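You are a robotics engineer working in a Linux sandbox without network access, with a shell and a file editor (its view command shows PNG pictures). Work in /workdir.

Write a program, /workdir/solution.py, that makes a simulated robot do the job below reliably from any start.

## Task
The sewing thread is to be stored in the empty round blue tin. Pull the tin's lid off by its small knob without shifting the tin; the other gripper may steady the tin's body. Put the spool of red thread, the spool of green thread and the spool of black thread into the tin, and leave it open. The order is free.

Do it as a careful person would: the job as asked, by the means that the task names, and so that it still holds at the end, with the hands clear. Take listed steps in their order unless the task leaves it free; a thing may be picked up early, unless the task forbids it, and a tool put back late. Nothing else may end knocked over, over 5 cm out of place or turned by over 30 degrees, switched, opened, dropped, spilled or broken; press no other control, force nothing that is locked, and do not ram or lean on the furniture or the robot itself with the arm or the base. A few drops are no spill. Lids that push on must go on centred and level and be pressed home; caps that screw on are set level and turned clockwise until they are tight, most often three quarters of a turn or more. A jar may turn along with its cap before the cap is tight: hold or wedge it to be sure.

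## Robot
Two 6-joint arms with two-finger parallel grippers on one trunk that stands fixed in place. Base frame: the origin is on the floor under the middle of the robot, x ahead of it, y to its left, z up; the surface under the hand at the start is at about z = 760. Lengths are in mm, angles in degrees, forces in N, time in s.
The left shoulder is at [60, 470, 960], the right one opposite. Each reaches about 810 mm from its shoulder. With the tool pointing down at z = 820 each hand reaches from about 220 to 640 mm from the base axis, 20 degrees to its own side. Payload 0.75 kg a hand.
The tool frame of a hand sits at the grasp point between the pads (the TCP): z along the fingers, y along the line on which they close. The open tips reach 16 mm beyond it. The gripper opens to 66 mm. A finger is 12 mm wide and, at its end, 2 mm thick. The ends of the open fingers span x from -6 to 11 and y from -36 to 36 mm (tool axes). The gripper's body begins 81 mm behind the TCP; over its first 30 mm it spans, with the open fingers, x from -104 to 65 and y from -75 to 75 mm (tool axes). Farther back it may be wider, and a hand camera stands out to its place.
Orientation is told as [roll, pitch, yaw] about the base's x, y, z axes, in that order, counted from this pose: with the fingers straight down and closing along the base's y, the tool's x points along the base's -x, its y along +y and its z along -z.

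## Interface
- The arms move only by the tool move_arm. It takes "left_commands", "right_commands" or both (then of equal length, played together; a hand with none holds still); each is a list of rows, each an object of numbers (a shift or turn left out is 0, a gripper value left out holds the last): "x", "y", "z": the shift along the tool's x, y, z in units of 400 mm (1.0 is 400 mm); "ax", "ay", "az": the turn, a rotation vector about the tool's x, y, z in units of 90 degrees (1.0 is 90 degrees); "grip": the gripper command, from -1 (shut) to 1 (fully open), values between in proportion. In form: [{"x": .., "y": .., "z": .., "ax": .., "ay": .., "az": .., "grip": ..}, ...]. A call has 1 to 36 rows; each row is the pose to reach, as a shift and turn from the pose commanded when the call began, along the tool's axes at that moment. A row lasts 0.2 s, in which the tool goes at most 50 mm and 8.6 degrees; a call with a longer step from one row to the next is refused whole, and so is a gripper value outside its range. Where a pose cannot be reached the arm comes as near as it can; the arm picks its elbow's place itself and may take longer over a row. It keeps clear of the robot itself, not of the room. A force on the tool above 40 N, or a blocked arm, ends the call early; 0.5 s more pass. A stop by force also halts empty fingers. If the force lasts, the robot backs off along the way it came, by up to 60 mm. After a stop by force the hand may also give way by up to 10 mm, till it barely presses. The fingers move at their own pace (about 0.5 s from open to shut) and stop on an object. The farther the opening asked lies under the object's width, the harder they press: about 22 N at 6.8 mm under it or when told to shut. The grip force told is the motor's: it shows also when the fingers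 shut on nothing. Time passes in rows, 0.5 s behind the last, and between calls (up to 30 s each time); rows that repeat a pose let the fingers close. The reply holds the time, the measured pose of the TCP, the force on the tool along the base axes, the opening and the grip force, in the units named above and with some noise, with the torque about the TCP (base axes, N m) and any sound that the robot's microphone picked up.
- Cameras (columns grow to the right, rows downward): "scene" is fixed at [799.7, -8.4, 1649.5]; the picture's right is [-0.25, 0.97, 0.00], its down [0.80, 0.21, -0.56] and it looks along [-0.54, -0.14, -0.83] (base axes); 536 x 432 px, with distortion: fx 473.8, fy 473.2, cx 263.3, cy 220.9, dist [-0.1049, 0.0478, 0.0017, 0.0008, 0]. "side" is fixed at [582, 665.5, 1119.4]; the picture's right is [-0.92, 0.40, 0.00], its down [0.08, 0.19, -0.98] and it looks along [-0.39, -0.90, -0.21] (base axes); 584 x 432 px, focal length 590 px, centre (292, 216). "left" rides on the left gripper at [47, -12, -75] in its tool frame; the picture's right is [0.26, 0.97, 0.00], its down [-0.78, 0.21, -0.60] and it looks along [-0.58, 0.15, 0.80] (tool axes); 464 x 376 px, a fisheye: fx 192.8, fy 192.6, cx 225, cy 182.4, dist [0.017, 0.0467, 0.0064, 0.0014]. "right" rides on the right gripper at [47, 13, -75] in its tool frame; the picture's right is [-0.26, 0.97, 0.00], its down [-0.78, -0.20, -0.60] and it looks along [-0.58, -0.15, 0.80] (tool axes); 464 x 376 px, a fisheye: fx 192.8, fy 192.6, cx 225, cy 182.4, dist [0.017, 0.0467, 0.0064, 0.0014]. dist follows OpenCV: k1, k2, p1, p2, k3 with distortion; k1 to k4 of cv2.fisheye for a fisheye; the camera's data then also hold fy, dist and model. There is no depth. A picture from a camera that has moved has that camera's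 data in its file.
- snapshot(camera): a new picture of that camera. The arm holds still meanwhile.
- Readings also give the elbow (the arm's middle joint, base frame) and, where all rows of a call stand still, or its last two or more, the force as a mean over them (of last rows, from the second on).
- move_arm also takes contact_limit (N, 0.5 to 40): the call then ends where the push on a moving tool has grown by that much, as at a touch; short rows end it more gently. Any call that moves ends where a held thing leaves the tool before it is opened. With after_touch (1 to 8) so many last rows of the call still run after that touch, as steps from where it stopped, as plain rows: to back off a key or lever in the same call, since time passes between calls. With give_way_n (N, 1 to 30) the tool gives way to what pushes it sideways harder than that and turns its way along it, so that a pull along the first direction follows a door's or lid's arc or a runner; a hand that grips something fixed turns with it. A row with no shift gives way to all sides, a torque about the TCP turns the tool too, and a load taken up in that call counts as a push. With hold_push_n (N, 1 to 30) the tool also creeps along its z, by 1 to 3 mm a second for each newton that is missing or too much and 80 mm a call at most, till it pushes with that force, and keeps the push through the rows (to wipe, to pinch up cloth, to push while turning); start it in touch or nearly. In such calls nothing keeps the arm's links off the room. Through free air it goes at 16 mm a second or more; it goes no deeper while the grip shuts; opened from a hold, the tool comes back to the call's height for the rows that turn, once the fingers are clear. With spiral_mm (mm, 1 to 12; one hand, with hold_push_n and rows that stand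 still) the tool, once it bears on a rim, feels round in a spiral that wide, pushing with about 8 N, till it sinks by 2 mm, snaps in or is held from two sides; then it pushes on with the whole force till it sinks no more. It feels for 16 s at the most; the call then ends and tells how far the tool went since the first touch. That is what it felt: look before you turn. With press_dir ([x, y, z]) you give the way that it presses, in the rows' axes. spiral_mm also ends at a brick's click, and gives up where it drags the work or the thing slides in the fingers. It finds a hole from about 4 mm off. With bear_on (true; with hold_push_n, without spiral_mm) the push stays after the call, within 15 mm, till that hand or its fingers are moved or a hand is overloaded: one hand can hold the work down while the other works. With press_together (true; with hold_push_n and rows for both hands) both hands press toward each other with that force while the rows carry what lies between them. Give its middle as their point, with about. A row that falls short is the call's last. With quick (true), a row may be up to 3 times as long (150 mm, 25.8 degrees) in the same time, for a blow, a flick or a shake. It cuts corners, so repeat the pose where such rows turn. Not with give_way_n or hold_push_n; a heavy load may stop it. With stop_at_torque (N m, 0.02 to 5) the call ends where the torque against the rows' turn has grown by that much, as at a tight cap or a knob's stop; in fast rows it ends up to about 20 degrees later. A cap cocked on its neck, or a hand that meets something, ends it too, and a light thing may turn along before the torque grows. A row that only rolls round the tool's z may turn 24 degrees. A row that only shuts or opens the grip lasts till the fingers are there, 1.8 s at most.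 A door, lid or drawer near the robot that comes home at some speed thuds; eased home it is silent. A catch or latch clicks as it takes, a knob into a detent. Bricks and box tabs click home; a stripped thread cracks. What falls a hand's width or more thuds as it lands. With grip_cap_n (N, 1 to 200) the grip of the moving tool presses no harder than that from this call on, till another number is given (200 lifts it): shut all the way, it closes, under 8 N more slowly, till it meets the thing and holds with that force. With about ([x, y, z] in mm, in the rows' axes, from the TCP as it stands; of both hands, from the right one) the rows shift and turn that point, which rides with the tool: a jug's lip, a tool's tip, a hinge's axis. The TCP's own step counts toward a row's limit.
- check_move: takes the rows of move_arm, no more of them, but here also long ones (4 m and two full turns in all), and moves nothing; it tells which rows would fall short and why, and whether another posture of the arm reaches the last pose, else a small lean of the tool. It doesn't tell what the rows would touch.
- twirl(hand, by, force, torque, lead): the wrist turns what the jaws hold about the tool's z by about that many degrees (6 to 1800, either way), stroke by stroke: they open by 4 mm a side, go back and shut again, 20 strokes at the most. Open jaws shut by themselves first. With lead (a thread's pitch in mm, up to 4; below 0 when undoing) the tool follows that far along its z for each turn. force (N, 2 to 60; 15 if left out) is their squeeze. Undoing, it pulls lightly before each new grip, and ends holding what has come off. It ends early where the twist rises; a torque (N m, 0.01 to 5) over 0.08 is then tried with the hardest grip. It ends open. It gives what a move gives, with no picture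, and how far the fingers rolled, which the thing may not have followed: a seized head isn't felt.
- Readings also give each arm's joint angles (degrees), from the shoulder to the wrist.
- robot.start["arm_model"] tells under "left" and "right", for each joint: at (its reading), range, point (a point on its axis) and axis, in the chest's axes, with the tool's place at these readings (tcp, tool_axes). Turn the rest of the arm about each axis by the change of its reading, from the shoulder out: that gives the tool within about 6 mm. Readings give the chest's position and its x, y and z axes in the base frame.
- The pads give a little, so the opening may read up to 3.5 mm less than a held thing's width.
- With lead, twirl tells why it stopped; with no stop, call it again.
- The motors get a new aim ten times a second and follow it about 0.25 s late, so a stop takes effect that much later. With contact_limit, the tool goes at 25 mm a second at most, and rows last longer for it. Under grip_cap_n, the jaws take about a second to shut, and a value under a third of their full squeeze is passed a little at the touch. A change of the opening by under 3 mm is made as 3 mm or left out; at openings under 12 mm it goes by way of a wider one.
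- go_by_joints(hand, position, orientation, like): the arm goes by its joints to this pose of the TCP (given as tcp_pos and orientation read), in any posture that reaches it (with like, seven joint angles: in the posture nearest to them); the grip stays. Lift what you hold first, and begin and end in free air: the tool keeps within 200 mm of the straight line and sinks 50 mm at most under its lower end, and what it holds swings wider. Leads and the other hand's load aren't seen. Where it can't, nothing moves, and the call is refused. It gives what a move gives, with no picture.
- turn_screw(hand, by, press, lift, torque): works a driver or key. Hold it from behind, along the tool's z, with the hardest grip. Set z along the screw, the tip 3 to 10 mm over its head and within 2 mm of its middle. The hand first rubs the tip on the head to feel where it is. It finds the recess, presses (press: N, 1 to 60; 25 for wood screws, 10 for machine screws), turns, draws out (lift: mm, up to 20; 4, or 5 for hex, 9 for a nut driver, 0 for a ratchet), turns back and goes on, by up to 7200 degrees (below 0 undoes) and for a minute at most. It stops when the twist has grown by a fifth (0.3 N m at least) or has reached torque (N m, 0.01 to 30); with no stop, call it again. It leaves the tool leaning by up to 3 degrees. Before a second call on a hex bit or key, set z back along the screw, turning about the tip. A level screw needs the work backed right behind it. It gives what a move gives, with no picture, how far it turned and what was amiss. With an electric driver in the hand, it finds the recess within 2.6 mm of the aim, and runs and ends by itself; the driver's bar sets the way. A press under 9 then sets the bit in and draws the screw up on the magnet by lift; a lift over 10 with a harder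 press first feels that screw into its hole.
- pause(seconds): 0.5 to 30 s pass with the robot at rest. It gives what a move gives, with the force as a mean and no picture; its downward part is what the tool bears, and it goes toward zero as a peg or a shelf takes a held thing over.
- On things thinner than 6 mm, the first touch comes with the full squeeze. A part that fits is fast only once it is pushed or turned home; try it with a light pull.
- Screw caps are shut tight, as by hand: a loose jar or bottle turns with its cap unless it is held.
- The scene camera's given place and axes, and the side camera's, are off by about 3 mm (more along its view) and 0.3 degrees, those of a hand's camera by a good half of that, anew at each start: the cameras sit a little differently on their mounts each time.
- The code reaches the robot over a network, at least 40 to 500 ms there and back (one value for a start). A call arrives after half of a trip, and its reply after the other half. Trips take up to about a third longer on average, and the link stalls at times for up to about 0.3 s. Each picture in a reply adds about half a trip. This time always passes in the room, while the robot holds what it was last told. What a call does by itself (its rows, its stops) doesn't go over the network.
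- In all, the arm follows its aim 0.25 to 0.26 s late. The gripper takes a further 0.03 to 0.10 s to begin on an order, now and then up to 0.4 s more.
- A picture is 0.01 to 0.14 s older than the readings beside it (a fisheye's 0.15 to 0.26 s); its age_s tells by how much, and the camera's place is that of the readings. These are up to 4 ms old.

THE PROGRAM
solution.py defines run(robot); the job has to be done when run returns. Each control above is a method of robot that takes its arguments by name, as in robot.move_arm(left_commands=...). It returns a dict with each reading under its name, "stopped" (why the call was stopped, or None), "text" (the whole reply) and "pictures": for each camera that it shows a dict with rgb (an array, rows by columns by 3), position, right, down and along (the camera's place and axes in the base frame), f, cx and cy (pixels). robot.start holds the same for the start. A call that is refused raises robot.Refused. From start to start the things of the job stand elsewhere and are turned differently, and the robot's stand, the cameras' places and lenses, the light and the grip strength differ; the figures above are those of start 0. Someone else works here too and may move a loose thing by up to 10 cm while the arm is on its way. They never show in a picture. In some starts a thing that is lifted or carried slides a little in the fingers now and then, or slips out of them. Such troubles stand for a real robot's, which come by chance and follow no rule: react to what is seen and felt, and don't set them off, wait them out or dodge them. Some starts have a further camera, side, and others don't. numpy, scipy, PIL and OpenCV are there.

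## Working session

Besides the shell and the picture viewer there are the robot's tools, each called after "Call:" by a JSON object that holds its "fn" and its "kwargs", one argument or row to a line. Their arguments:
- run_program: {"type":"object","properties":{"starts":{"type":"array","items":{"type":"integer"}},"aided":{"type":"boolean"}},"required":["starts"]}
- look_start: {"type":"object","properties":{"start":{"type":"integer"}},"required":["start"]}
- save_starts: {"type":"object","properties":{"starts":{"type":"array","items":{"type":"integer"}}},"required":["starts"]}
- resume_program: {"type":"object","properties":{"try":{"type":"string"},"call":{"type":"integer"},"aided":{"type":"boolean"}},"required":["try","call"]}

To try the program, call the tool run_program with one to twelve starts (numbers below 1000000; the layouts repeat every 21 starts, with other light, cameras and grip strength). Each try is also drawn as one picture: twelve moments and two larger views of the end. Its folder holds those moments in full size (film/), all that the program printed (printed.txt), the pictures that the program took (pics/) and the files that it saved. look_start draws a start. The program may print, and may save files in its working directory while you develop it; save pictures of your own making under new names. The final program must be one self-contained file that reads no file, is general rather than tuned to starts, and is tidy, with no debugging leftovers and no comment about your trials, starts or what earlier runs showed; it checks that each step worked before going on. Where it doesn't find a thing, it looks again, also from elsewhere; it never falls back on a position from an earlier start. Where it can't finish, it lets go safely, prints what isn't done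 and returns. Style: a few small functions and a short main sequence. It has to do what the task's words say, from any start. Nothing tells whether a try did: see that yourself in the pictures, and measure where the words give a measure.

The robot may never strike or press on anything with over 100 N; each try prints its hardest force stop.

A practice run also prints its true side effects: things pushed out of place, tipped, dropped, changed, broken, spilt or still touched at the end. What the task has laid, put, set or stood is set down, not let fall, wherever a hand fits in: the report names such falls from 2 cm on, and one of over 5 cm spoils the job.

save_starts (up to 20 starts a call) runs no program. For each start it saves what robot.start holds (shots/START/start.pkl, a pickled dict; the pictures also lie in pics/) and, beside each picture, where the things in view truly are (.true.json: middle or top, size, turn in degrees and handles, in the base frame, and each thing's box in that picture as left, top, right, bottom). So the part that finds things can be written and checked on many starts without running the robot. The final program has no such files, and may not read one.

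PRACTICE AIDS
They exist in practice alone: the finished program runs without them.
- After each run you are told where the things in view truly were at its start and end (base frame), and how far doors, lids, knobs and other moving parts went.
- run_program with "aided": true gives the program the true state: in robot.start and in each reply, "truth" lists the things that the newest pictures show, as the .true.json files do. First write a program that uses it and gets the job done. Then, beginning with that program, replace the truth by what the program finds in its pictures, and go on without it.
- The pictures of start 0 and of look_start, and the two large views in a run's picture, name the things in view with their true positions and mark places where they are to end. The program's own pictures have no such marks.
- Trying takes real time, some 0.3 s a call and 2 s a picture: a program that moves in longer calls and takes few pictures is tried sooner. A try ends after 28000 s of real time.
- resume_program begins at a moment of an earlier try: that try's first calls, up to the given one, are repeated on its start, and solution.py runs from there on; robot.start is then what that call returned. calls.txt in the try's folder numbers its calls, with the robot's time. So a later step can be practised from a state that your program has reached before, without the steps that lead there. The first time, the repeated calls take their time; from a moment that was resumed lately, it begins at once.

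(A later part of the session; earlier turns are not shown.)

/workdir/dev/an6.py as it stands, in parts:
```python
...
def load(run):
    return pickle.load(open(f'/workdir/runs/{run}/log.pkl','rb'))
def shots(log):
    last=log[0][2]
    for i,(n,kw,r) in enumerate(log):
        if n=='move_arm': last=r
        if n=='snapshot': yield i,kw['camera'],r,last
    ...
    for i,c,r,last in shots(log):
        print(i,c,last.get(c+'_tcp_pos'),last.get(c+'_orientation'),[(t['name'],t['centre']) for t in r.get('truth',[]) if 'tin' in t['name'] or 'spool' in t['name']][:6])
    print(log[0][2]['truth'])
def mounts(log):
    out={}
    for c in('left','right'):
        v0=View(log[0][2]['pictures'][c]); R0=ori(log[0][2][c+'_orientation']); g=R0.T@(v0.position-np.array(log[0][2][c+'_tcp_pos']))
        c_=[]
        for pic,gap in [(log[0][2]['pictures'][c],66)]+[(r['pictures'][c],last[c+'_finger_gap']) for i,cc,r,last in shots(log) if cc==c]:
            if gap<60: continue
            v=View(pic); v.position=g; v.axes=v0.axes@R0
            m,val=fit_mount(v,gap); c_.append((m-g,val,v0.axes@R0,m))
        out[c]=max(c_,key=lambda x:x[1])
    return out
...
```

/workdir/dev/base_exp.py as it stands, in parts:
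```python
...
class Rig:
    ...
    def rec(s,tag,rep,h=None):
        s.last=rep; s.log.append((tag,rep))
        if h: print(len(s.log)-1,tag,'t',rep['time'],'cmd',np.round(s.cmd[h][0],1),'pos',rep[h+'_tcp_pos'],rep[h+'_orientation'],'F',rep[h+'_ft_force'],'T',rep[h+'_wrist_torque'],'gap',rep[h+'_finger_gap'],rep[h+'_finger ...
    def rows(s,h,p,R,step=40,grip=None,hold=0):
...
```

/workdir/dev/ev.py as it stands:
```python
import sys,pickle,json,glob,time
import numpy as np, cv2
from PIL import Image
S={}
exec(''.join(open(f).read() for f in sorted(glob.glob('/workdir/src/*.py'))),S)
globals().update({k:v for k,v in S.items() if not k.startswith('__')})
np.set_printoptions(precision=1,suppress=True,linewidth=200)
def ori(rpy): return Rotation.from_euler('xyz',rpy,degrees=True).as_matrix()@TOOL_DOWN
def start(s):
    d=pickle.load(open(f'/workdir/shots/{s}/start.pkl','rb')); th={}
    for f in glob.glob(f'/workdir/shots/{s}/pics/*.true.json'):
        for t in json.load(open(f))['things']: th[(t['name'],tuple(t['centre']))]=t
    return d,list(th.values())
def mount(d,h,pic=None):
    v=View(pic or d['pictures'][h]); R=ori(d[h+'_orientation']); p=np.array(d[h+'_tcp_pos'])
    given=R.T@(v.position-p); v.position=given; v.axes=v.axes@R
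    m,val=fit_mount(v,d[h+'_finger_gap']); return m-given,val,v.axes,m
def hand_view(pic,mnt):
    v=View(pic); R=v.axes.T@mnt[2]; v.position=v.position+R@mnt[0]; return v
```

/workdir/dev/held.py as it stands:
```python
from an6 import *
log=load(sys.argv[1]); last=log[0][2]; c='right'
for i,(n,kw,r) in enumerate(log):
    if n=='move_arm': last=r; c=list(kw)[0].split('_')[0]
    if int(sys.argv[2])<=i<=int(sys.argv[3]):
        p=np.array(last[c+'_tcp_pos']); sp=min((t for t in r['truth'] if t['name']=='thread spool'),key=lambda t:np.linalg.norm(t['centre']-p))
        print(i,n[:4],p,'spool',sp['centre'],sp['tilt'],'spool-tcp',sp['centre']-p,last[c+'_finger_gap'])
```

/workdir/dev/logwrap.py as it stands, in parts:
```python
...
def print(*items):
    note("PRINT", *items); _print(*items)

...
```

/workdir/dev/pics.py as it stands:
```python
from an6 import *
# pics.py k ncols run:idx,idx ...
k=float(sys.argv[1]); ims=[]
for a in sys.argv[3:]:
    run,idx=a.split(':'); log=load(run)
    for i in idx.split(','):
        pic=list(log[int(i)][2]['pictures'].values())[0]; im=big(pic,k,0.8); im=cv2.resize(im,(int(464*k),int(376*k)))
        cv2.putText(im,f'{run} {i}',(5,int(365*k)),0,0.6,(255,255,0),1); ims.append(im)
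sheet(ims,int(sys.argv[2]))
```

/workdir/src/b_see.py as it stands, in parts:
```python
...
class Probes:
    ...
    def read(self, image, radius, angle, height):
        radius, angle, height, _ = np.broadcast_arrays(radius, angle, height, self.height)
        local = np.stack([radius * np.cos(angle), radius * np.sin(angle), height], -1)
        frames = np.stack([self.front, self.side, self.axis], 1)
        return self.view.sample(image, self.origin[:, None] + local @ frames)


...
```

Call:
{"fn": "run_program", "kwargs": {
  "starts": [26,27,28,30,31,32,33,34,36,38,40,41],
  "aided": true
}}

```text
start 26: the program ran to its end; ended at 443 s after 294 calls; force stops 0; side effects: none; picture: runs/010_start26/film.png
truly, at the start (base frame, mm): trimmings tin middle [450.0, -100.0, 802.0], turned 90.0 degrees; thread spool middle [304.0, 66.0, 781.0], turned -36.0 degrees; thread spool middle [374.0, -395.0, 781.0], turned 17.0 degrees; thread spool middle [544.0, -257.0, 781.0], turned -18.0 degrees; lid middle [450.0, -100.0, 848.0], turned 90.0 degrees
truly, at the end (base frame, mm): trimmings tin middle [450.0, -100.0, 802.0], turned 90.0 degrees; thread spool middle [498.0, -112.0, 785.0], turned -107.0 degrees; thread spool middle [429.0, -121.0, 785.0], turned 48.0 degrees; thread spool middle [468.0, -66.0, 785.0], turned 17.0 degrees; lid middle [439.0, -581.0, 777.0], turned 90.0 degrees; glue gun plug middle [430.0, 612.0, 774.0], turned 90.0 degrees; outlet switch middle [350.0, 612.0, 765.0], turned to 12.0 degrees (shut -12.0, open 12.0); bead bowl middle [650.0, -500.0, 783.0], turned 90.0 degrees; lid middle [765.0, -470.0, 844.0], turned 90.0 degrees; ornament stand middle [672.0, -680.0, 864.0], turned 90.0 degrees
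truly, parts that move: outlet switch turns from -12 (shut) to 12 (open) degrees: 12 at the start, 12 to 12 on the way, 12 at the end
Trouble: the red spool is not where it was
The three spools are in the open tin.

start 27: the program ran to its end; ended at 396 s after 236 calls; force stops 0; side effects: none; picture: runs/010_start27/film.png
truly, at the start (base frame, mm): trimmings tin middle [450.0, -100.0, 802.0], turned 90.0 degrees; thread spool middle [459.0, 93.0, 781.0], turned 179.0 degrees; thread spool middle [309.0, -191.0, 781.0], turned -45.0 degrees; thread spool middle [490.0, -378.0, 781.0], turned 33.0 degrees; lid middle [450.0, -100.0, 848.0], turned 90.0 degrees
truly, at the end (base frame, mm): trimmings tin middle [449.0, -100.0, 802.0], turned 90.0 degrees; thread spool middle [510.0, -111.0, 785.0], turned 111.0 degrees; thread spool middle [421.0, -126.0, 785.0], turned -50.0 degrees; thread spool middle [472.0, -65.0, 785.0], turned 61.0 degrees; lid middle [439.0, -596.0, 777.0], turned 92.0 degrees; glue gun plug middle [430.0, 612.0, 774.0], turned 90.0 degrees; bead bowl middle [650.0, -500.0, 783.0], turned 90.0 degrees; lid middle [765.0, -470.0, 844.0], turned 90.0 degrees; ornament stand middle [672.0, -680.0, 864.0], turned 90.0 degrees; bead jar middle [765.0, -470.0, 804.0], turned 90.0 degrees
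truly, parts that move: outlet switch turns from -12 (shut) to 12 (open) degrees: 12 at the start, 12 to 12 on the way, 12 at the end
The three spools are in the open tin.

start 28: the program ran to its end; ended at 351 s after 244 calls; force stops 0; side effects: none; picture: runs/010_start28/film.png
truly, at the start (base frame, mm): trimmings tin middle [450.0, -100.0, 802.0], turned 90.0 degrees; thread spool middle [388.0, 81.0, 781.0], turned -179.0 degrees; thread spool middle [369.0, -295.0, 781.0], turned -80.0 degrees; thread spool middle [441.0, -419.0, 781.0], turned 15.0 degrees; lid middle [450.0, -100.0, 848.0], turned 90.0 degrees
truly, at the end (base frame, mm): trimmings tin middle [450.0, -100.0, 802.0], turned 90.0 degrees; thread spool middle [490.0, -52.0, 785.0], turned -149.0 degrees; thread spool middle [477.0, -113.0, 785.0], turned -78.0 degrees; thread spool middle [428.0, -126.0, 785.0], turned 52.0 degrees; lid middle [438.0, -581.0, 777.0], turned 91.0 degrees; glue gun plug middle [430.0, 612.0, 774.0], turned 90.0 degrees; outlet switch middle [350.0, 612.0, 765.0], turned to 12.0 degrees (shut -12.0, open 12.0); bead bowl middle [650.0, -500.0, 783.0], turned 90.0 degrees; lid middle [765.0, -470.0, 844.0], turned 90.0 degrees; ornament stand middle [672.0, -680.0, 864.0], turned 90.0 degrees
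truly, parts that move: outlet switch turns from -12 (shut) to 12 (open) degrees: 12 at the start, 12 to 12 on the way, 12 at the end
Trouble: the green spool is not where it was
The three spools are in the open tin.

start 30: the program ran to its end; ended at 376 s after 269 calls; force stops 0; side effects: none; picture: runs/010_start30/film.png
truly, at the start (base frame, mm): trimmings tin middle [450.0, -100.0, 802.0], turned 90.0 degrees; thread spool middle [439.0, 82.0, 781.0], turned -34.0 degrees; thread spool middle [345.0, -382.0, 781.0], turned -139.0 degrees; thread spool middle [534.0, -351.0, 781.0], turned 150.0 degrees; lid middle [450.0, -100.0, 848.0], turned 90.0 degrees
truly, at the end (base frame, mm): trimmings tin middle [450.0, -100.0, 802.0], turned 90.0 degrees; thread spool middle [486.0, -135.0, 785.0], turned -79.0 degrees; thread spool middle [421.0, -129.0, 785.0], turned -112.0 degrees; thread spool middle [487.0, -64.0, 785.0], turned 171.0 degrees; lid middle [449.0, -572.0, 777.0], turned 90.0 degrees; glue gun plug middle [430.0, 612.0, 774.0], turned 90.0 degrees; outlet switch middle [350.0, 612.0, 765.0], turned to 12.0 degrees (shut -12.0, open 12.0); bead bowl middle [650.0, -500.0, 783.0], turned 90.0 degrees; lid middle [765.0, -470.0, 844.0], turned 90.0 degrees; ornament stand middle [672.0, -680.0, 864.0], turned 90.0 degrees
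truly, parts that move: outlet switch turns from -12 (shut) to 12 (open) degrees: 12 at the start, 12 to 12 on the way, 12 at the end
Trouble: the black spool is not where it was
The three spools are in the open tin.

start 31: the program ran to its end; ended at 352 s after 259 calls; force stops 0; side effects: none; picture: runs/010_start31/film.png
truly, at the start (base frame, mm): trimmings tin middle [500.0, 50.0, 802.0], turned 90.0 degrees; thread spool middle [482.0, 201.0, 781.0], turned -48.0 degrees; thread spool middle [455.0, -155.0, 781.0], turned 22.0 degrees; thread spool middle [509.0, -241.0, 781.0], turned 4.0 degrees; lid middle [500.0, 50.0, 848.0], turned 90.0 degrees
truly, at the end (base frame, mm): trimmings tin middle [501.0, 51.0, 802.0], turned 90.0 degrees; thread spool middle [481.0, 75.0, 785.0], turned -20.0 degrees; thread spool middle [549.0, 39.0, 785.0], turned 67.0 degrees; thread spool middle [519.0, 35.0, 785.0], turned 27.0 degrees; lid middle [469.0, 405.0, 777.0], turned 92.0 degrees; outlet switch middle [400.0, 762.0, 765.0], turned to 12.0 degrees (shut -12.0, open 12.0); glue gun plug middle [480.0, 762.0, 774.0], turned 90.0 degrees; bead bowl middle [700.0, -350.0, 783.0], turned 90.0 degrees; ornament stand middle [722.0, -530.0, 864.0], turned 90.0 degrees
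truly, parts that move: outlet switch turns from -12 (shut) to 12 (open) degrees: 12 at the start, 12 to 12 on the way, 12 at the end
The three spools are in the open tin.

start 32: the program ran to its end; ended at 384 s after 267 calls; force stops 0; side effects: none; picture: runs/010_start32/film.png
truly, at the start (base frame, mm): trimmings tin middle [450.0, 0.0, 802.0], turned 90.0 degrees; thread spool middle [349.0, 179.0, 781.0], turned -161.0 degrees; thread spool middle [323.0, -164.0, 781.0], turned -12.0 degrees; thread spool middle [521.0, -134.0, 781.0], turned -27.0 degrees; lid middle [450.0, 0.0, 848.0], turned 90.0 degrees
truly, at the end (base frame, mm): trimmings tin middle [449.0, 0.0, 802.0], turned 90.0 degrees; thread spool middle [430.0, 20.0, 785.0], turned -166.0 degrees; thread spool middle [488.0, 51.0, 785.0], turned -48.0 degrees; thread spool middle [434.0, -30.0, 785.0], turned -78.0 degrees; lid middle [426.0, -365.0, 777.0], turned 91.0 degrees; glue gun plug middle [430.0, 712.0, 774.0], turned 90.0 degrees; outlet switch middle [350.0, 712.0, 765.0], turned to 12.0 degrees (shut -12.0, open 12.0); bead bowl middle [650.0, -400.0, 783.0], turned 90.0 degrees; ornament stand middle [672.0, -580.0, 864.0], turned 90.0 degrees; lid middle [765.0, -370.0, 844.0], turned 90.0 degrees
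truly, parts that move: outlet switch turns from -12 (shut) to 12 (open) degrees: 12 at the start, 12 to 12 on the way, 12 at the end
Trouble: the green spool is not where it was
The three spools are in the open tin.

start 33: the program ran to its end; ended at 435 s after 269 calls; force stops 0; side effects: none; picture: runs/010_start33/film.png
truly, at the start (base frame, mm): trimmings tin middle [450.0, -100.0, 802.0], turned 90.0 degrees; thread spool middle [304.0, 151.0, 781.0], turned 106.0 degrees; thread spool middle [463.0, -291.0, 781.0], turned -144.0 degrees; thread spool middle [428.0, -231.0, 781.0], turned -135.0 degrees; lid middle [450.0, -100.0, 848.0], turned 90.0 degrees
truly, at the end (base frame, mm): trimmings tin middle [451.0, -101.0, 802.0], turned 90.0 degrees; thread spool middle [497.0, -63.0, 785.0], turned 84.0 degrees; thread spool middle [429.0, -128.0, 785.0], turned -73.0 degrees; thread spool middle [465.0, -122.0, 785.0], turned -174.0 degrees; lid middle [439.0, -504.0, 777.0], turned 91.0 degrees; glue gun plug middle [430.0, 612.0, 774.0], turned 90.0 degrees; outlet switch middle [350.0, 612.0, 765.0], turned to 12.0 degrees (shut -12.0, open 12.0); bead bowl middle [650.0, -500.0, 783.0], turned 90.0 degrees; ornament stand middle [672.0, -680.0, 864.0], turned 90.0 degrees; lid middle [765.0, -470.0, 844.0], turned 90.0 degrees; bead jar middle [765.0, -470.0, 804.0], turned 90.0 degrees
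truly, parts that move: outlet switch turns from -12 (shut) to 12 (open) degrees: 12 at the start, 12 to 12 on the way, 12 at the end
The three spools are in the open tin.

start 34: the program ran to its end; ended at 369 s after 243 calls; force stops 0; side effects: none; picture: runs/010_start34/film.png
truly, at the start (base frame, mm): trimmings tin middle [450.0, -100.0, 802.0], turned 90.0 degrees; thread spool middle [325.0, 146.0, 781.0], turned -175.0 degrees; thread spool middle [509.0, -241.0, 781.0], turned -59.0 degrees; thread spool middle [514.0, -301.0, 781.0], turned 120.0 degrees; lid middle [450.0, -100.0, 848.0], turned 90.0 degrees; pipe cleaner middle [703.0, -222.0, 763.0]
truly, at the end (base frame, mm): trimmings tin middle [451.0, -101.0, 802.0], turned 90.0 degrees; thread spool middle [510.0, -90.0, 785.0], turned 133.0 degrees; thread spool middle [425.0, -127.0, 785.0], turned -123.0 degrees; thread spool middle [455.0, -70.0, 785.0], turned 141.0 degrees; lid middle [435.0, -501.0, 777.0], turned 90.0 degrees; glue gun plug middle [430.0, 612.0, 774.0], turned 90.0 degrees; outlet switch middle [350.0, 612.0, 765.0], turned to 12.0 degrees (shut -12.0, open 12.0); bead bowl middle [650.0, -500.0, 783.0], turned 90.0 degrees; lid middle [765.0, -470.0, 844.0], turned 90.0 degrees; ornament stand middle [672.0, -680.0, 864.0], turned 90.0 degrees
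truly, parts that move: outlet switch turns from -12 (shut) to 12 (open) degrees: 12 at the start, 12 to 12 on the way, 12 at the end
The three spools are in the open tin.

start 36: the program ran to its end; ended at 280 s after 223 calls; force stops 0; side effects: none; picture: runs/010_start36/film.png
truly, at the start (base frame, mm): trimmings tin middle [450.0, -100.0, 802.0], turned 90.0 degrees; thread spool middle [488.0, 78.0, 781.0], turned 152.0 degrees; thread spool middle [402.0, -324.0, 781.0], turned -174.0 degrees; thread spool middle [464.0, -376.0, 781.0], turned -143.0 degrees; lid middle [450.0, -100.0, 848.0], turned 90.0 degrees
truly, at the end (base frame, mm): trimmings tin middle [450.0, -100.0, 802.0], turned 90.0 degrees; thread spool middle [480.0, -92.0, 785.0], turned -167.0 degrees; thread spool middle [430.0, -123.0, 785.0], turned -154.0 degrees; thread spool middle [456.0, -44.0, 785.0], turned -68.0 degrees; lid middle [426.0, -594.0, 777.0], turned 90.0 degrees; glue gun plug middle [430.0, 612.0, 774.0], turned 90.0 degrees; outlet switch middle [350.0, 612.0, 765.0], turned to 12.0 degrees (shut -12.0, open 12.0); bead bowl middle [650.0, -500.0, 783.0], turned 90.0 degrees; lid middle [765.0, -470.0, 844.0], turned 90.0 degrees; ornament stand middle [673.0, -680.0, 864.0], turned 90.0 degrees; bead jar middle [765.0, -470.0, 804.0], turned 90.0 degrees
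truly, parts that move: outlet switch turns from -12 (shut) to 12 (open) degrees: 12 at the start, 12 to 12 on the way, 12 at the end
The three spools are in the open tin.

start 38: the program ran to its end; ended at 299 s after 229 calls; force stops 0; side effects: none; picture: runs/010_start38/film.png
truly, at the start (base frame, mm): trimmings tin middle [450.0, -100.0, 802.0], turned 90.0 degrees; thread spool middle [325.0, 45.0, 781.0], turned 130.0 degrees; thread spool middle [357.0, -314.0, 781.0], turned -44.0 degrees; thread spool middle [468.0, -249.0, 781.0], turned 177.0 degrees; lid middle [450.0, -100.0, 848.0], turned 90.0 degrees; bead bowl middle [650.0, -500.0, 783.0], turned 90.0 degrees; lid middle [765.0, -470.0, 844.0], turned 90.0 degrees; pipe cleaner middle [703.0, -222.0, 763.0]
truly, at the end (base frame, mm): trimmings tin middle [451.0, -100.0, 802.0], turned 90.0 degrees; thread spool middle [484.0, -71.0, 785.0], turned 110.0 degrees; thread spool middle [423.0, -115.0, 785.0], turned -42.0 degrees; thread spool middle [476.0, -135.0, 785.0], turned 82.0 degrees; lid middle [451.0, -501.0, 777.0], turned 91.0 degrees; glue gun plug middle [430.0, 612.0, 774.0], turned 90.0 degrees; outlet switch middle [350.0, 612.0, 765.0], turned to 12.0 degrees (shut -12.0, open 12.0); bead bowl middle [650.0, -500.0, 783.0], turned 90.0 degrees; lid middle [765.0, -470.0, 844.0], turned 90.0 degrees; ornament stand middle [672.0, -680.0, 864.0], turned 90.0 degrees; bead jar middle [765.0, -470.0, 804.0], turned 90.0 degrees
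truly, parts that move: outlet switch turns from -12 (shut) to 12 (open) degrees: 12 at the start, 12 to 12 on the way, 12 at the end
The three spools are in the open tin.

start 40: the program ran to its end; ended at 311 s after 219 calls; force stops 0; side effects: none; picture: runs/010_start40/film.png
truly, at the start (base frame, mm): trimmings tin middle [450.0, 0.0, 802.0], turned 90.0 degrees; thread spool middle [467.0, 179.0, 781.0], turned -92.0 degrees; thread spool middle [335.0, -142.0, 781.0], turned -3.0 degrees; thread spool middle [506.0, -206.0, 781.0], turned 109.0 degrees; lid middle [450.0, 0.0, 848.0], turned 90.0 degrees
truly, at the end (base frame, mm): trimmings tin middle [450.0, 1.0, 802.0], turned 90.0 degrees; thread spool middle [428.0, 27.0, 785.0], turned -88.0 degrees; thread spool middle [433.0, -31.0, 785.0], turned 15.0 degrees; thread spool middle [493.0, 47.0, 785.0], turned 131.0 degrees; lid middle [433.0, 381.0, 777.0], turned 90.0 degrees; bead bowl middle [650.0, -400.0, 783.0], turned 90.0 degrees; outlet switch middle [350.0, 712.0, 765.0], turned to 12.0 degrees (shut -12.0, open 12.0); ornament stand middle [672.0, -580.0, 864.0], turned 90.0 degrees; lid middle [765.0, -370.0, 844.0], turned 90.0 degrees
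truly, parts that move: outlet switch turns from -12 (shut) to 12 (open) degrees: 12 at the start, 12 to 12 on the way, 12 at the end
The three spools are in the open tin.

start 41: the program ran to its end; ended at 366 s after 250 calls; force stops 0; side effects: none; picture: runs/010_start41/film.png
truly, at the start (base frame, mm): trimmings tin middle [450.0, -100.0, 802.0], turned 90.0 degrees; thread spool middle [440.0, 40.0, 781.0], turned -23.0 degrees; thread spool middle [424.0, -369.0, 781.0], turned 52.0 degrees; thread spool middle [423.0, -266.0, 781.0], turned 100.0 degrees; lid middle [450.0, -100.0, 848.0], turned 90.0 degrees; bead bowl middle [650.0, -500.0, 783.0], turned 90.0 degrees; lid middle [765.0, -470.0, 844.0], turned 90.0 degrees
truly, at the end (base frame, mm): trimmings tin middle [450.0, -100.0, 802.0], turned 90.0 degrees; thread spool middle [479.0, -104.0, 785.0], turned 10.0 degrees; thread spool middle [478.0, -63.0, 785.0], turned 78.0 degrees; thread spool middle [426.0, -123.0, 785.0], turned 86.0 degrees; lid middle [453.0, -585.0, 777.0], turned 91.0 degrees; glue gun plug middle [430.0, 612.0, 774.0], turned 90.0 degrees; bead bowl middle [650.0, -500.0, 783.0], turned 90.0 degrees; lid middle [765.0, -470.0, 844.0], turned 90.0 degrees; ornament stand middle [672.0, -680.0, 864.0], turned 90.0 degrees; bead jar middle [765.0, -470.0, 804.0], turned 90.0 degrees
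truly, parts that move: outlet switch turns from -12 (shut) to 12 (open) degrees: 12 at the start, 12 to 12 on the way, 12 at the end
The three spools are in the open tin.
```

```bash
cd /workdir/dev; cat > stats.py <<'E'
from an6 import *
import re,glob,os
# stats.py prefix : margins over runs
runs=sorted(os.path.basename(p) for a in sys.argv[1:] for p in glob.glob(f'/workdir/runs/{a}*'))
def nums(s): return [float(x) for x in re.findall(r'-?\d+\.?\d*(?:e[-+]?\d+)?',s)]
for run in runs:
    L=[l.split(None,1) for l in open(f'/workdir/runs/{run}/notes.txt').read().splitlines() if l.strip()]
    g=lambda k:[nums(t) for i,t in L if t.startswith(k+' ')]
    al=g('align'); sp=[x[-1] for x in g('spool')]
    print(run[4:],'tin %.2f'%min(x[-1] for x in g('tin')),'align %.2f'%min(x[5] for x in al),'shift %.0f'%max(np.hypot(*x[6:8]) for x in al),
      'knob %.2f x%d'%(min(x[-1] for x in g('knob')),len(g('knob'))),'spot %.0f'%g('spot')[0][-1],'lid %.2f'%g('lid')[0][-1] if g('lid') else '','spool',sorted(sp)[:2],'held %.2f'%min(x[-1] for x in g('held')),
      'slid %.1f'%max(np.linalg.norm(x[:3]) for x in g('held')),'room',[round(x[-1]) for x in g('place')],'sunk',[x[2] for x in g('sunk')])
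    log=load(run); prev=None
    for i,t in L:
        if t.startswith('PRINT') and 'three' not in t: print('      ',i,t[6:])
E
python3 stats.py 010; cat > moved.py <<'E'
from an6 import *
import glob,os
# moved.py prefix: jumps of spools not in a hand, and slides of things in a hand
runs=sorted(os.path.basename(p) for a in sys.argv[1:] for p in glob.glob(f'/workdir/runs/{a}*'))
for run in runs:
    log=load(run); last=log[0][2]; prev={}; rel={}
    for i,(n,kw,r) in enumerate(log):
        if n=='move_arm': last=r
        sp=[t for t in r.get('truth',[]) if t['name']=='thread spool' or t['name']=='lid' and t['size'][0]>150]
        for h in ('left','right'):
            p=np.array(last[h+'_tcp_pos']); R=ori(last[h+'_orientation'])
            if 12<last[h+'_finger_gap']<30 and last[h+'_finger_force']>5 and sp:
                t=min(sp,key=lambda t:np.linalg.norm(t['centre']-p)); q=(t['centre']-p)@R
                if h in rel and (abs(q[2]-rel[h][0][2])>4 or abs(t['tilt']-rel[h][1])>7): print(run,i,h,t['name'],'slid',q-rel[h][0],'tilt',rel[h][1],t['tilt'],'gap',last[h+'_finger_gap'])
                rel[h]=q,t['tilt']
            else: rel.pop(h,None)
        free=[tuple(t['centre']) for t in sp if t['name']=='thread spool' and t['centre'][2]<783]
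        gaps=min(last[h+'_finger_gap'] for h in ('left','right'))
        for c in free:
            if prev and all(np.linalg.norm(np.subtract(c,q))>5 for q in prev):
                print(run,i,'spool now at',c,'hand dist',min(np.linalg.norm(np.array(last[h+'_tcp_pos'])-c) for h in ('left','right')).round())
        prev.update({c:1 for c in free})
E
python3 moved.py 010
```

```text
start26 tin 0.12 align 0.08 shift 7 knob 0.14 x4 spot 25 lid 0.15 spool [0.0, 0.23] held 0.51 slid 2.7 room [16, 17, 17] sunk [-0.2, 2.5, -0.2, -3.7]
       101 Trouble: the red spool is not where it was
start27 tin 0.13 align 0.08 shift 11 knob 0.14 x2 spot 31 lid 0.16 spool [0.47, 0.49] held 0.49 slid 3.5 room [16, 17, 17] sunk [-2.0, 2.1, -0.5, 1.4]
start28 tin 0.16 align 0.10 shift 11 knob 0.14 x2 spot 27 lid 0.15 spool [-0.0, 0.33] held 0.47 slid 3.5 room [16, 18, 16] sunk [-1.4, 1.4, 2.0, 0.1]
       85 Trouble: the green spool is not where it was
start30 tin 0.18 align 0.09 shift 9 knob 0.13 x2 spot 26 lid 0.16 spool [0.0, 0.43] held 0.47 slid 9.0 room [17, 17, 16] sunk [-2.2, 0.6, 1.9, 0.9]
       141 Trouble: the black spool is not where it was
start31 tin 0.20 align 0.08 shift 9 knob 0.10 x2 spot 26 lid 0.11 spool [0.39, 0.47] held 0.42 slid 2.7 room [16, 5, 9] sunk [0.4, 0.0, 2.1, 2.5]
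start32 tin 0.12 align 0.11 shift 10 knob 0.12 x4 spot 26 lid 0.17 spool [0.0, 0.45] held 0.52 slid 2.2 room [16, 17, 18] sunk [-1.9, 0.7, -0.2, 1.6]
       102 Trouble: the green spool is not where it was
start33 tin 0.03 align 0.09 shift 74 knob 0.14 x2 spot 41 lid 0.14 spool [0.31, 0.39] held 0.41 slid 3.7 room [17, 16, 18] sunk [-0.9, 1.5, 1.2, 1.8]
start34 tin 0.17 align 0.08 shift 9 knob 0.12 x2 spot 29 lid 0.13 spool [0.29, 0.33] held 0.37 slid 4.4 room [16, 16, 17] sunk [-3.1, 1.0, 2.5, -0.6]
start36 tin 0.14 align 0.08 shift 17 knob 0.14 x2 spot 35 lid 0.15 spool [0.36, 0.5] held 0.44 slid 4.6 room [16, 17, 1] sunk [-0.1, 2.8, 1.7, 1.2]
start38 tin 0.18 align 0.12 shift 6 knob 0.15 x2 spot 26 lid 0.16 spool [0.34, 0.54] held 0.46 slid 2.7 room [16, 17, 16] sunk [1.3, 0.5, 0.5, 2.9]
start40 tin 0.15 align 0.11 shift 12 knob 0.11 x2 spot 27 lid 0.14 spool [0.39, 0.44] held 0.44 slid 2.8 room [16, 17, 18] sunk [-1.9, 2.4, 0.3, 1.1]
start41 tin 0.10 align 0.08 shift 13 knob 0.15 x3 spot 26 lid 0.15 spool [0.37, 0.41] held 0.47 slid 2.8 room [17, 17, 5] sunk [-1.9, 0.1, 1.4, 0.9]
010_start26 99 spool now at (377.0, 125.0, 781.0) hand dist 118.0
010_start27 199 right thread spool slid [ 7.7  2.9 -9. ] tilt 0 3 gap 26.4
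010_start28 82 spool now at (420.0, -276.0, 781.0) hand dist 93.0
010_start30 138 spool now at (536.0, -290.0, 781.0) hand dist 98.0
010_start32 100 spool now at (353.0, -217.0, 781.0) hand dist 88.0
010_start32 101 spool now at (369.0, -246.0, 781.0) hand dist 107.0
010_start36 194 left thread spool slid [8.4 2.6 9.1] tilt 1 2 gap 26.4
```

```bash
cd /workdir/dev; grep -v "miss\|held\|grasp" ../runs/010_start33/notes.txt | head -70; grep "held" ../runs/010_start30/notes.txt; tail -32 ../runs/010_start36/notes.txt; python3 held.py 010_start36 190 198;  python3 held.py 010_start27 196 203
```

```text
   3 tin [ 443.3 -103.1  845.     0.     0. ] 0.11
   5 align left [11.4 -1.8  0.6] [-0.9 -0.1] 0.11 shift [0. 0. 0.]
   8 align right [ 8.1 -0.7 -2.1] [1.5 1.4] 0.11 shift [0. 0. 0.]
  10 seek red [300.2 147.2 780.6  -0.   -0. ] 0.69
  10 seek green [ 459.2 -294.3  781.3   -0.    -0. ] 0.70
  10 seek black [ 423.4 -235.   780.6    0.     0. ] 0.80
  12 spot [ 427.3 -503.1  760. ] 40.53
  14 align right [ 0.5 -1.4 -0.2] [ 0.3 -0.8] 0.15 shift [-11.3  -2.2   0.3]
  19 knob [ 0.   2.4 20.8] 0.14
  28 knob [-0.7 -0.2 -1.3] 0.14
  60 sunk [ 2.9  1.6 -0.9] 7.60
  70 lid [ 430.  -499.1  758.8    0.    -0. ] 0.14
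  72 tin [744.  -87.1 845.    0.    0. ] 0.05
  73 tin [447.4 -64.5 845.    0.    0. ] 0.03
  74 tin [432.9 -86.9 845.    0.    0. ] 0.09
  74 plan green right 16.66
  77 spool green [-5.8  0.9 -0.5  0.   0. ] 0.47
  81 spool green [-0.2 -0.4  0.1  0.   0. ] 0.50
  88 spool green [-0.5 -0.6  0.   0.  -0. ] 0.31
  94 spool green [ 0.4 -0.2  0.2 -0.   0. ] 0.39
 100 place [-22.  -27.5 -59.8] 16.70
 102 align right [  9.7 -16.9   0.7] [0.3 0.2] 0.22 shift [-12.4   0.6   0.5]
 107 align right [-1.1  0.4 -0.6] [-0.5  0.1] 0.21 shift [-22.5  17.3  -0.4]
 118 sunk [ 1.4 -0.4  1.5] 3.90
 128 tin [745.2 -70.4 845.    0.    0. ] 0.05
 129 tin [447.5 -64.4 845.    0.    0. ] 0.03
 130 tin [424.6 -67.7 845.    0.    0. ] 0.08
 131 seek green [ 422.6 -132.1  781.     0.     0. ] 0.48
 131 plan black right 16.38
 134 spool black [-15.8  20.8  -1.6  -0.   -0. ] 0.62
 138 spool black [-0.8  0.4 -0.5  0.   0. ] 0.58
 144 spool black [ 1.9 -2.6  1.7 -0.   0. ] 0.43
 147 spool black [-0.1  0.1  1.2 -0.  -0. ] 0.49
 153 place [ 16.5 -22.  -60. ] 16.42
 155 align right [  8.4 -19.8   0.5] [-0.6  0. ] 0.20 shift [-21.2  16.9   0.4]
 161 align right [-0.8 -0.1 -0.1] [-0.2 -0.1] 0.15 shift [-28.7  36.6  -0.2]
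 171 sunk [-0.3  1.1  1.2] 3.50
 181 tin [747.8 -36.5 845.    0.    0. ] 0.05
 182 tin [447.6 -64.3 845.    0.    0. ] 0.03
 183 tin [414.5 -47.3 845.    0.    0. ] 0.11
 184 seek green [ 422.6 -132.3  781.9    0.1    0. ] 0.26
 184 seek black [ 459.3 -126.2  781.    -0.     0. ] 0.85
 186 seek green [414.5 -47.3 781.5   0.    0. ] 0.00
 186 seek black [451.8  20.1 773.2  -0.7  -1.4] 0.23
 189 seek green [414.5 -47.3 781.5   0.    0. ] 0.00
 189 seek black [366.6  17.4 773.3   0.   -1.5] 0.32
 192 seek green [414.5 -47.3 781.5   0.    0. ] -0.00
 192 seek black [ 466.9 -101.9  771.1    1.6   -0.6] 0.25
 195 seek green [406.4 -96.4 779.4  -0.    0. ] 0.62
 195 seek black [384.3   2.1 775.3   1.5  -0.5] 0.32
 195 plan red right 16.32
 198 spool red [-20.8  30.    3.1  -0.   -0. ] 0.71
 202 spool red [ 2.8  5.4 -6.7  0.   0. ] 0.78
 209 spool red [0.4 1.  1.  0.  0. ] 0.79
 216 spool red [ 0.   1.2 -0.2  0.   0. ] 0.82
 222 place [ 44.   38.5 -59.8] 17.63
 224 align right [ 15.7 -22.3  -0.8] [1.6 0.5] 0.13 shift [-27.8  36.7  -0.1]
 233 align right [-0.9  1.1 -0.7] [-0.1  0.2] 0.09 shift [-45.8  58.4   1.8]
 244 sunk [0.  0.1 1.8] 3.90
 254 tin [749.1 -19.4 845.    0.    0. ] 0.05
 255 tin [447.6 -63.7 845.    0.    0. ] 0.03
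 256 tin [407.8 -15.3 845.    0.    0. ] 0.08
 257 seek green [407.8 -15.3 781.5   0.    0. ] -0.00
 257 seek black [363.4 -35.7 773.7   1.3  -1. ] 0.34
 257 seek red [407.8 -15.3 781.5   0.    0. ] 0.00
 259 seek green [407.8 -15.3 781.5   0.    0. ] 0.00
 259 seek black [448.1  52.4 773.6  -0.7  -1.4] 0.22
 259 seek red [407.8 -15.3 781.5   0.    0. ] 0.00
 262 seek green [407.8 -15.3 781.5   0.    0. ] 0.00
 262 seek black [357.1  46.1 773.    0.   -1.5] 0.31
  98 held [-1.8 -0.8  5.9 -0.2  1. ] [1.5 0.7] 0.47
 100 held [ 1.7  1.7 -8.7  2.5 -3. ] [ 0.6 -0.6] 0.48
 106 held [ 0.1 -0.6  2.  -1.5  0.8] [0.8 0.2] 0.57
 171 held [-0.3  0.5  1.8  0.   0.3] [0.1 1.3] 0.55
 173 held [-0.9  0.2 -0.6 -0.  -0.1] [-1.3  0.5] 0.68
 178 held [ 0.9  0.6 -1.  -0.  -0.1] [-0.8  0.3] 0.67
 233 held [ 0.8 -1.6 -2.1 -0.   0.1] [-4.3  1.2] 0.95
 235 held [ 0.4 -1.1  0.   0.   0. ] [3.3 1.7] 0.97
 240 held [-0.4  0.2  0.3  0.   0. ] [3.1 1.4] 0.71
 136 miss [ 0.1 -0.5  1.5]
 142 held [-1.9 -0.1  1.7 -0.   0.5] [1.1 0.7] 0.54
 142 place [  5.5  55.  -59.7] 16.97
 144 align right [-2.3  6.7 -0.5] [-0.3  0.1] 0.16 shift [-9.8  6.4  1.2]
 144 held [-0.5 -0.9 -2.  -0.  -0.5] [ 1.3 -2.3] 0.62
 149 align right [ 0.9 -3.8 -0.8] [0.3 0.3] 0.09 shift [-7.1 -0.5  1.8]
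 149 held [ 0.6  0.1 -0.5 -0.   0.2] [-0.1 -2.8] 0.67
 159 sunk [0.3 1.6 1.7] 3.40
 169 tin [446.7 -99.2 845.    0.    0. ] 0.16
 170 seek green [ 423.7 -119.2  780.1    0.    -0. ] 0.85
 170 seek black [450.6 -39.9 781.1   0.   -0.1] 0.86
 170 plan red left -1.17
 170 grasp -1.17 39.00
 173 spool red [-11.7  11.1  -6.8   0.    0. ] 0.85
 173 grasp -1.06 39.00
 177 spool red [-2.8  1.8 -0.6 -0.   0. ] 0.82
 184 spool red [ 4.8 -9.1  1.5 -0.  -0. ] 0.88
 184 miss [12.2  3.9 29.6]
 187 spool red [-0.1 -0.2 -2.5  0.  -0. ] 0.75
 187 miss [ 1.4 -0.2  1.8]
 193 held [-3.4  2.5 -1.9 -0.  -0. ] [-0.1 -0.3] 0.79
 193 place [ 27.5   5.5 -59.8] 1.31
 195 align left [-4.9 -1.7  2.2] [ 0.4 -1.1] 0.12 shift [-3.8 14.  -1.1]
 195 held [ 0.  -0.6  0.6 -0.   0. ] [0.8 1. ] 0.82
 202 align left [2.1 6.2 3.3] [-0.   0.1] 0.08 shift [ 0.5 17.1 -3.5]
 202 held [ 0.6  0.3 -1.2 -0.  -0. ] [-0.1 -0.5] 0.79
 212 sunk [-0.1 -0.5  1.2] 2.90
 222 tin [446.8 -99.2 845.    0.    0. ] 0.16
 223 seek green [ 424.1 -119.7  781.2    0.    -0. ] 0.83
 223 seek black [450.9 -40.1 781.3   0.   -0.1] 0.87
 223 seek red [474.1 -87.9 780.9   0.   -0. ] 0.83
 223 PRINT The three spools are in the open tin.
190 move [478.9  73.7 823.8] spool [489.0, 77.0, 808.0] 1 spool-tcp [ 10.1   3.3 -15.8] 26.4
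191 move [479.2  73.9 840.5] spool [489.0, 77.0, 825.0] 1 spool-tcp [  9.8   3.1 -15.5] 26.4
192 move [477.7  74.2 924.6] spool [485.0, 76.0, 910.0] 1 spool-tcp [  7.3   1.8 -14.6] 26.4
193 snap [477.7  74.2 924.6] spool [485.0, 76.0, 910.0] 1 spool-tcp [  7.3   1.8 -14.6] 26.4
194 move [470.1 -96.5 926.8] spool [477.0, -88.0, 900.0] 2 spool-tcp [  6.9   8.5 -26.8] 26.4
195 snap [470.1 -96.5 926.8] spool [477.0, -89.0, 900.0] 2 spool-tcp [  6.9   7.5 -26.8] 26.4
196 move [ 466.5 -100.1  916. ] spool [474.0, -91.0, 889.0] 2 spool-tcp [  7.5   9.1 -27. ] 26.4
197 move [ 465.8 -101.1  900.3] spool [473.0, -92.0, 874.0] 2 spool-tcp [  7.2   9.1 -26.3] 26.4
198 move [ 465.4 -102.3  882.7] spool [473.0, -93.0, 856.0] 3 spool-tcp [  7.6   9.3 -26.7] 26.4
196 move [465.4  76.9 838.7] spool [457.0, 92.0, 820.0] 0 spool-tcp [ -8.4  15.1 -18.7] 26.4
197 move [461.9  73.3 923.9] spool [456.0, 87.0, 905.0] 0 spool-tcp [ -5.9  13.7 -18.9] 26.4
198 snap [461.9  73.3 923.9] spool [456.0, 87.0, 906.0] 0 spool-tcp [ -5.9  13.7 -17.9] 26.4
199 move [ 504.9 -124.9  929. ] spool [504.0, -110.0, 914.0] 3 spool-tcp [ -0.9  14.9 -15. ] 26.4
200 snap [ 504.9 -124.9  929. ] spool [504.0, -111.0, 914.0] 3 spool-tcp [ -0.9  13.9 -15. ] 26.4
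201 move [ 512.7 -130.5  919.2] spool [512.0, -115.0, 904.0] 2 spool-tcp [ -0.7  15.5 -15.2] 26.4
202 move [ 513.4 -129.7  904.2] spool [512.0, -114.0, 889.0] 2 spool-tcp [ -1.4  15.7 -15.2] 26.4
203 move [ 512.5 -129.   889. ] spool [511.0, -113.0, 874.0] 2 spool-tcp [ -1.5  16.  -15. ] 26.4
```

```bash
cd /workdir/dev; python3 pics.py 1.3 3 010_start33:72,73,74 009_start0:75 010_start41:3 010_start32:3; cat an6.py
```

```text
from ev import *
def load(run):
    return pickle.load(open(f'/workdir/runs/{run}/log.pkl','rb'))
def shots(log):
    last=log[0][2]
    for i,(n,kw,r) in enumerate(log):
        if n=='move_arm': last=r
        if n=='snapshot': yield i,kw['camera'],r,last
if __name__=='__main__':
    log=load('006_start1')
    print(len(log))
    for i,c,r,last in shots(log):
        print(i,c,last.get(c+'_tcp_pos'),last.get(c+'_orientation'),[(t['name'],t['centre']) for t in r.get('truth',[]) if 'tin' in t['name'] or 'spool' in t['name']][:6])
    print(log[0][2]['truth'])
def mounts(log):
    out={}
    for c in('left','right'):
        v0=View(log[0][2]['pictures'][c]); R0=ori(log[0][2][c+'_orientation']); g=R0.T@(v0.position-np.array(log[0][2][c+'_tcp_pos']))
        c_=[]
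        for pic,gap in [(log[0][2]['pictures'][c],66)]+[(r['pictures'][c],last[c+'_finger_gap']) for i,cc,r,last in shots(log) if cc==c]:
            if gap<60: continue
            v=View(pic); v.position=g; v.axes=v0.axes@R0
            m,val=fit_mount(v,gap); c_.append((m-g,val,v0.axes@R0,m))
        out[c]=max(c_,key=lambda x:x[1])
    return out
def circle(p,r,h=0,n=60):
    ax=axis_of(p); a=unit(np.cross(ax,[0.3,1,0.01])); b=np.cross(ax,a); t=ring(n)
    return p[:3]+h*ax+r*(np.outer(np.cos(t),a)+np.outer(np.sin(t),b))
def draw(im,v,pts,k,col=(255,0,0)):
    for u in v.pixel(pts):
        if np.all(np.abs(u)<3000): cv2.circle(im,tuple(int(x) for x in (u+.5)*k),1,col,-1)
def big(pic,k,gamma=0.7):
    return cv2.resize((255*(pic['rgb']/255.)**gamma).astype(np.uint8),None,fx=k,fy=k,interpolation=cv2.INTER_CUBIC)
def sheet(ims,n,f='t.png'):
    while len(ims)%n: ims.append(ims[0]*0)
    Image.fromarray(np.vstack([np.hstack(ims[i:i+n]) for i in range(0,len(ims),n)])).save(f)
```

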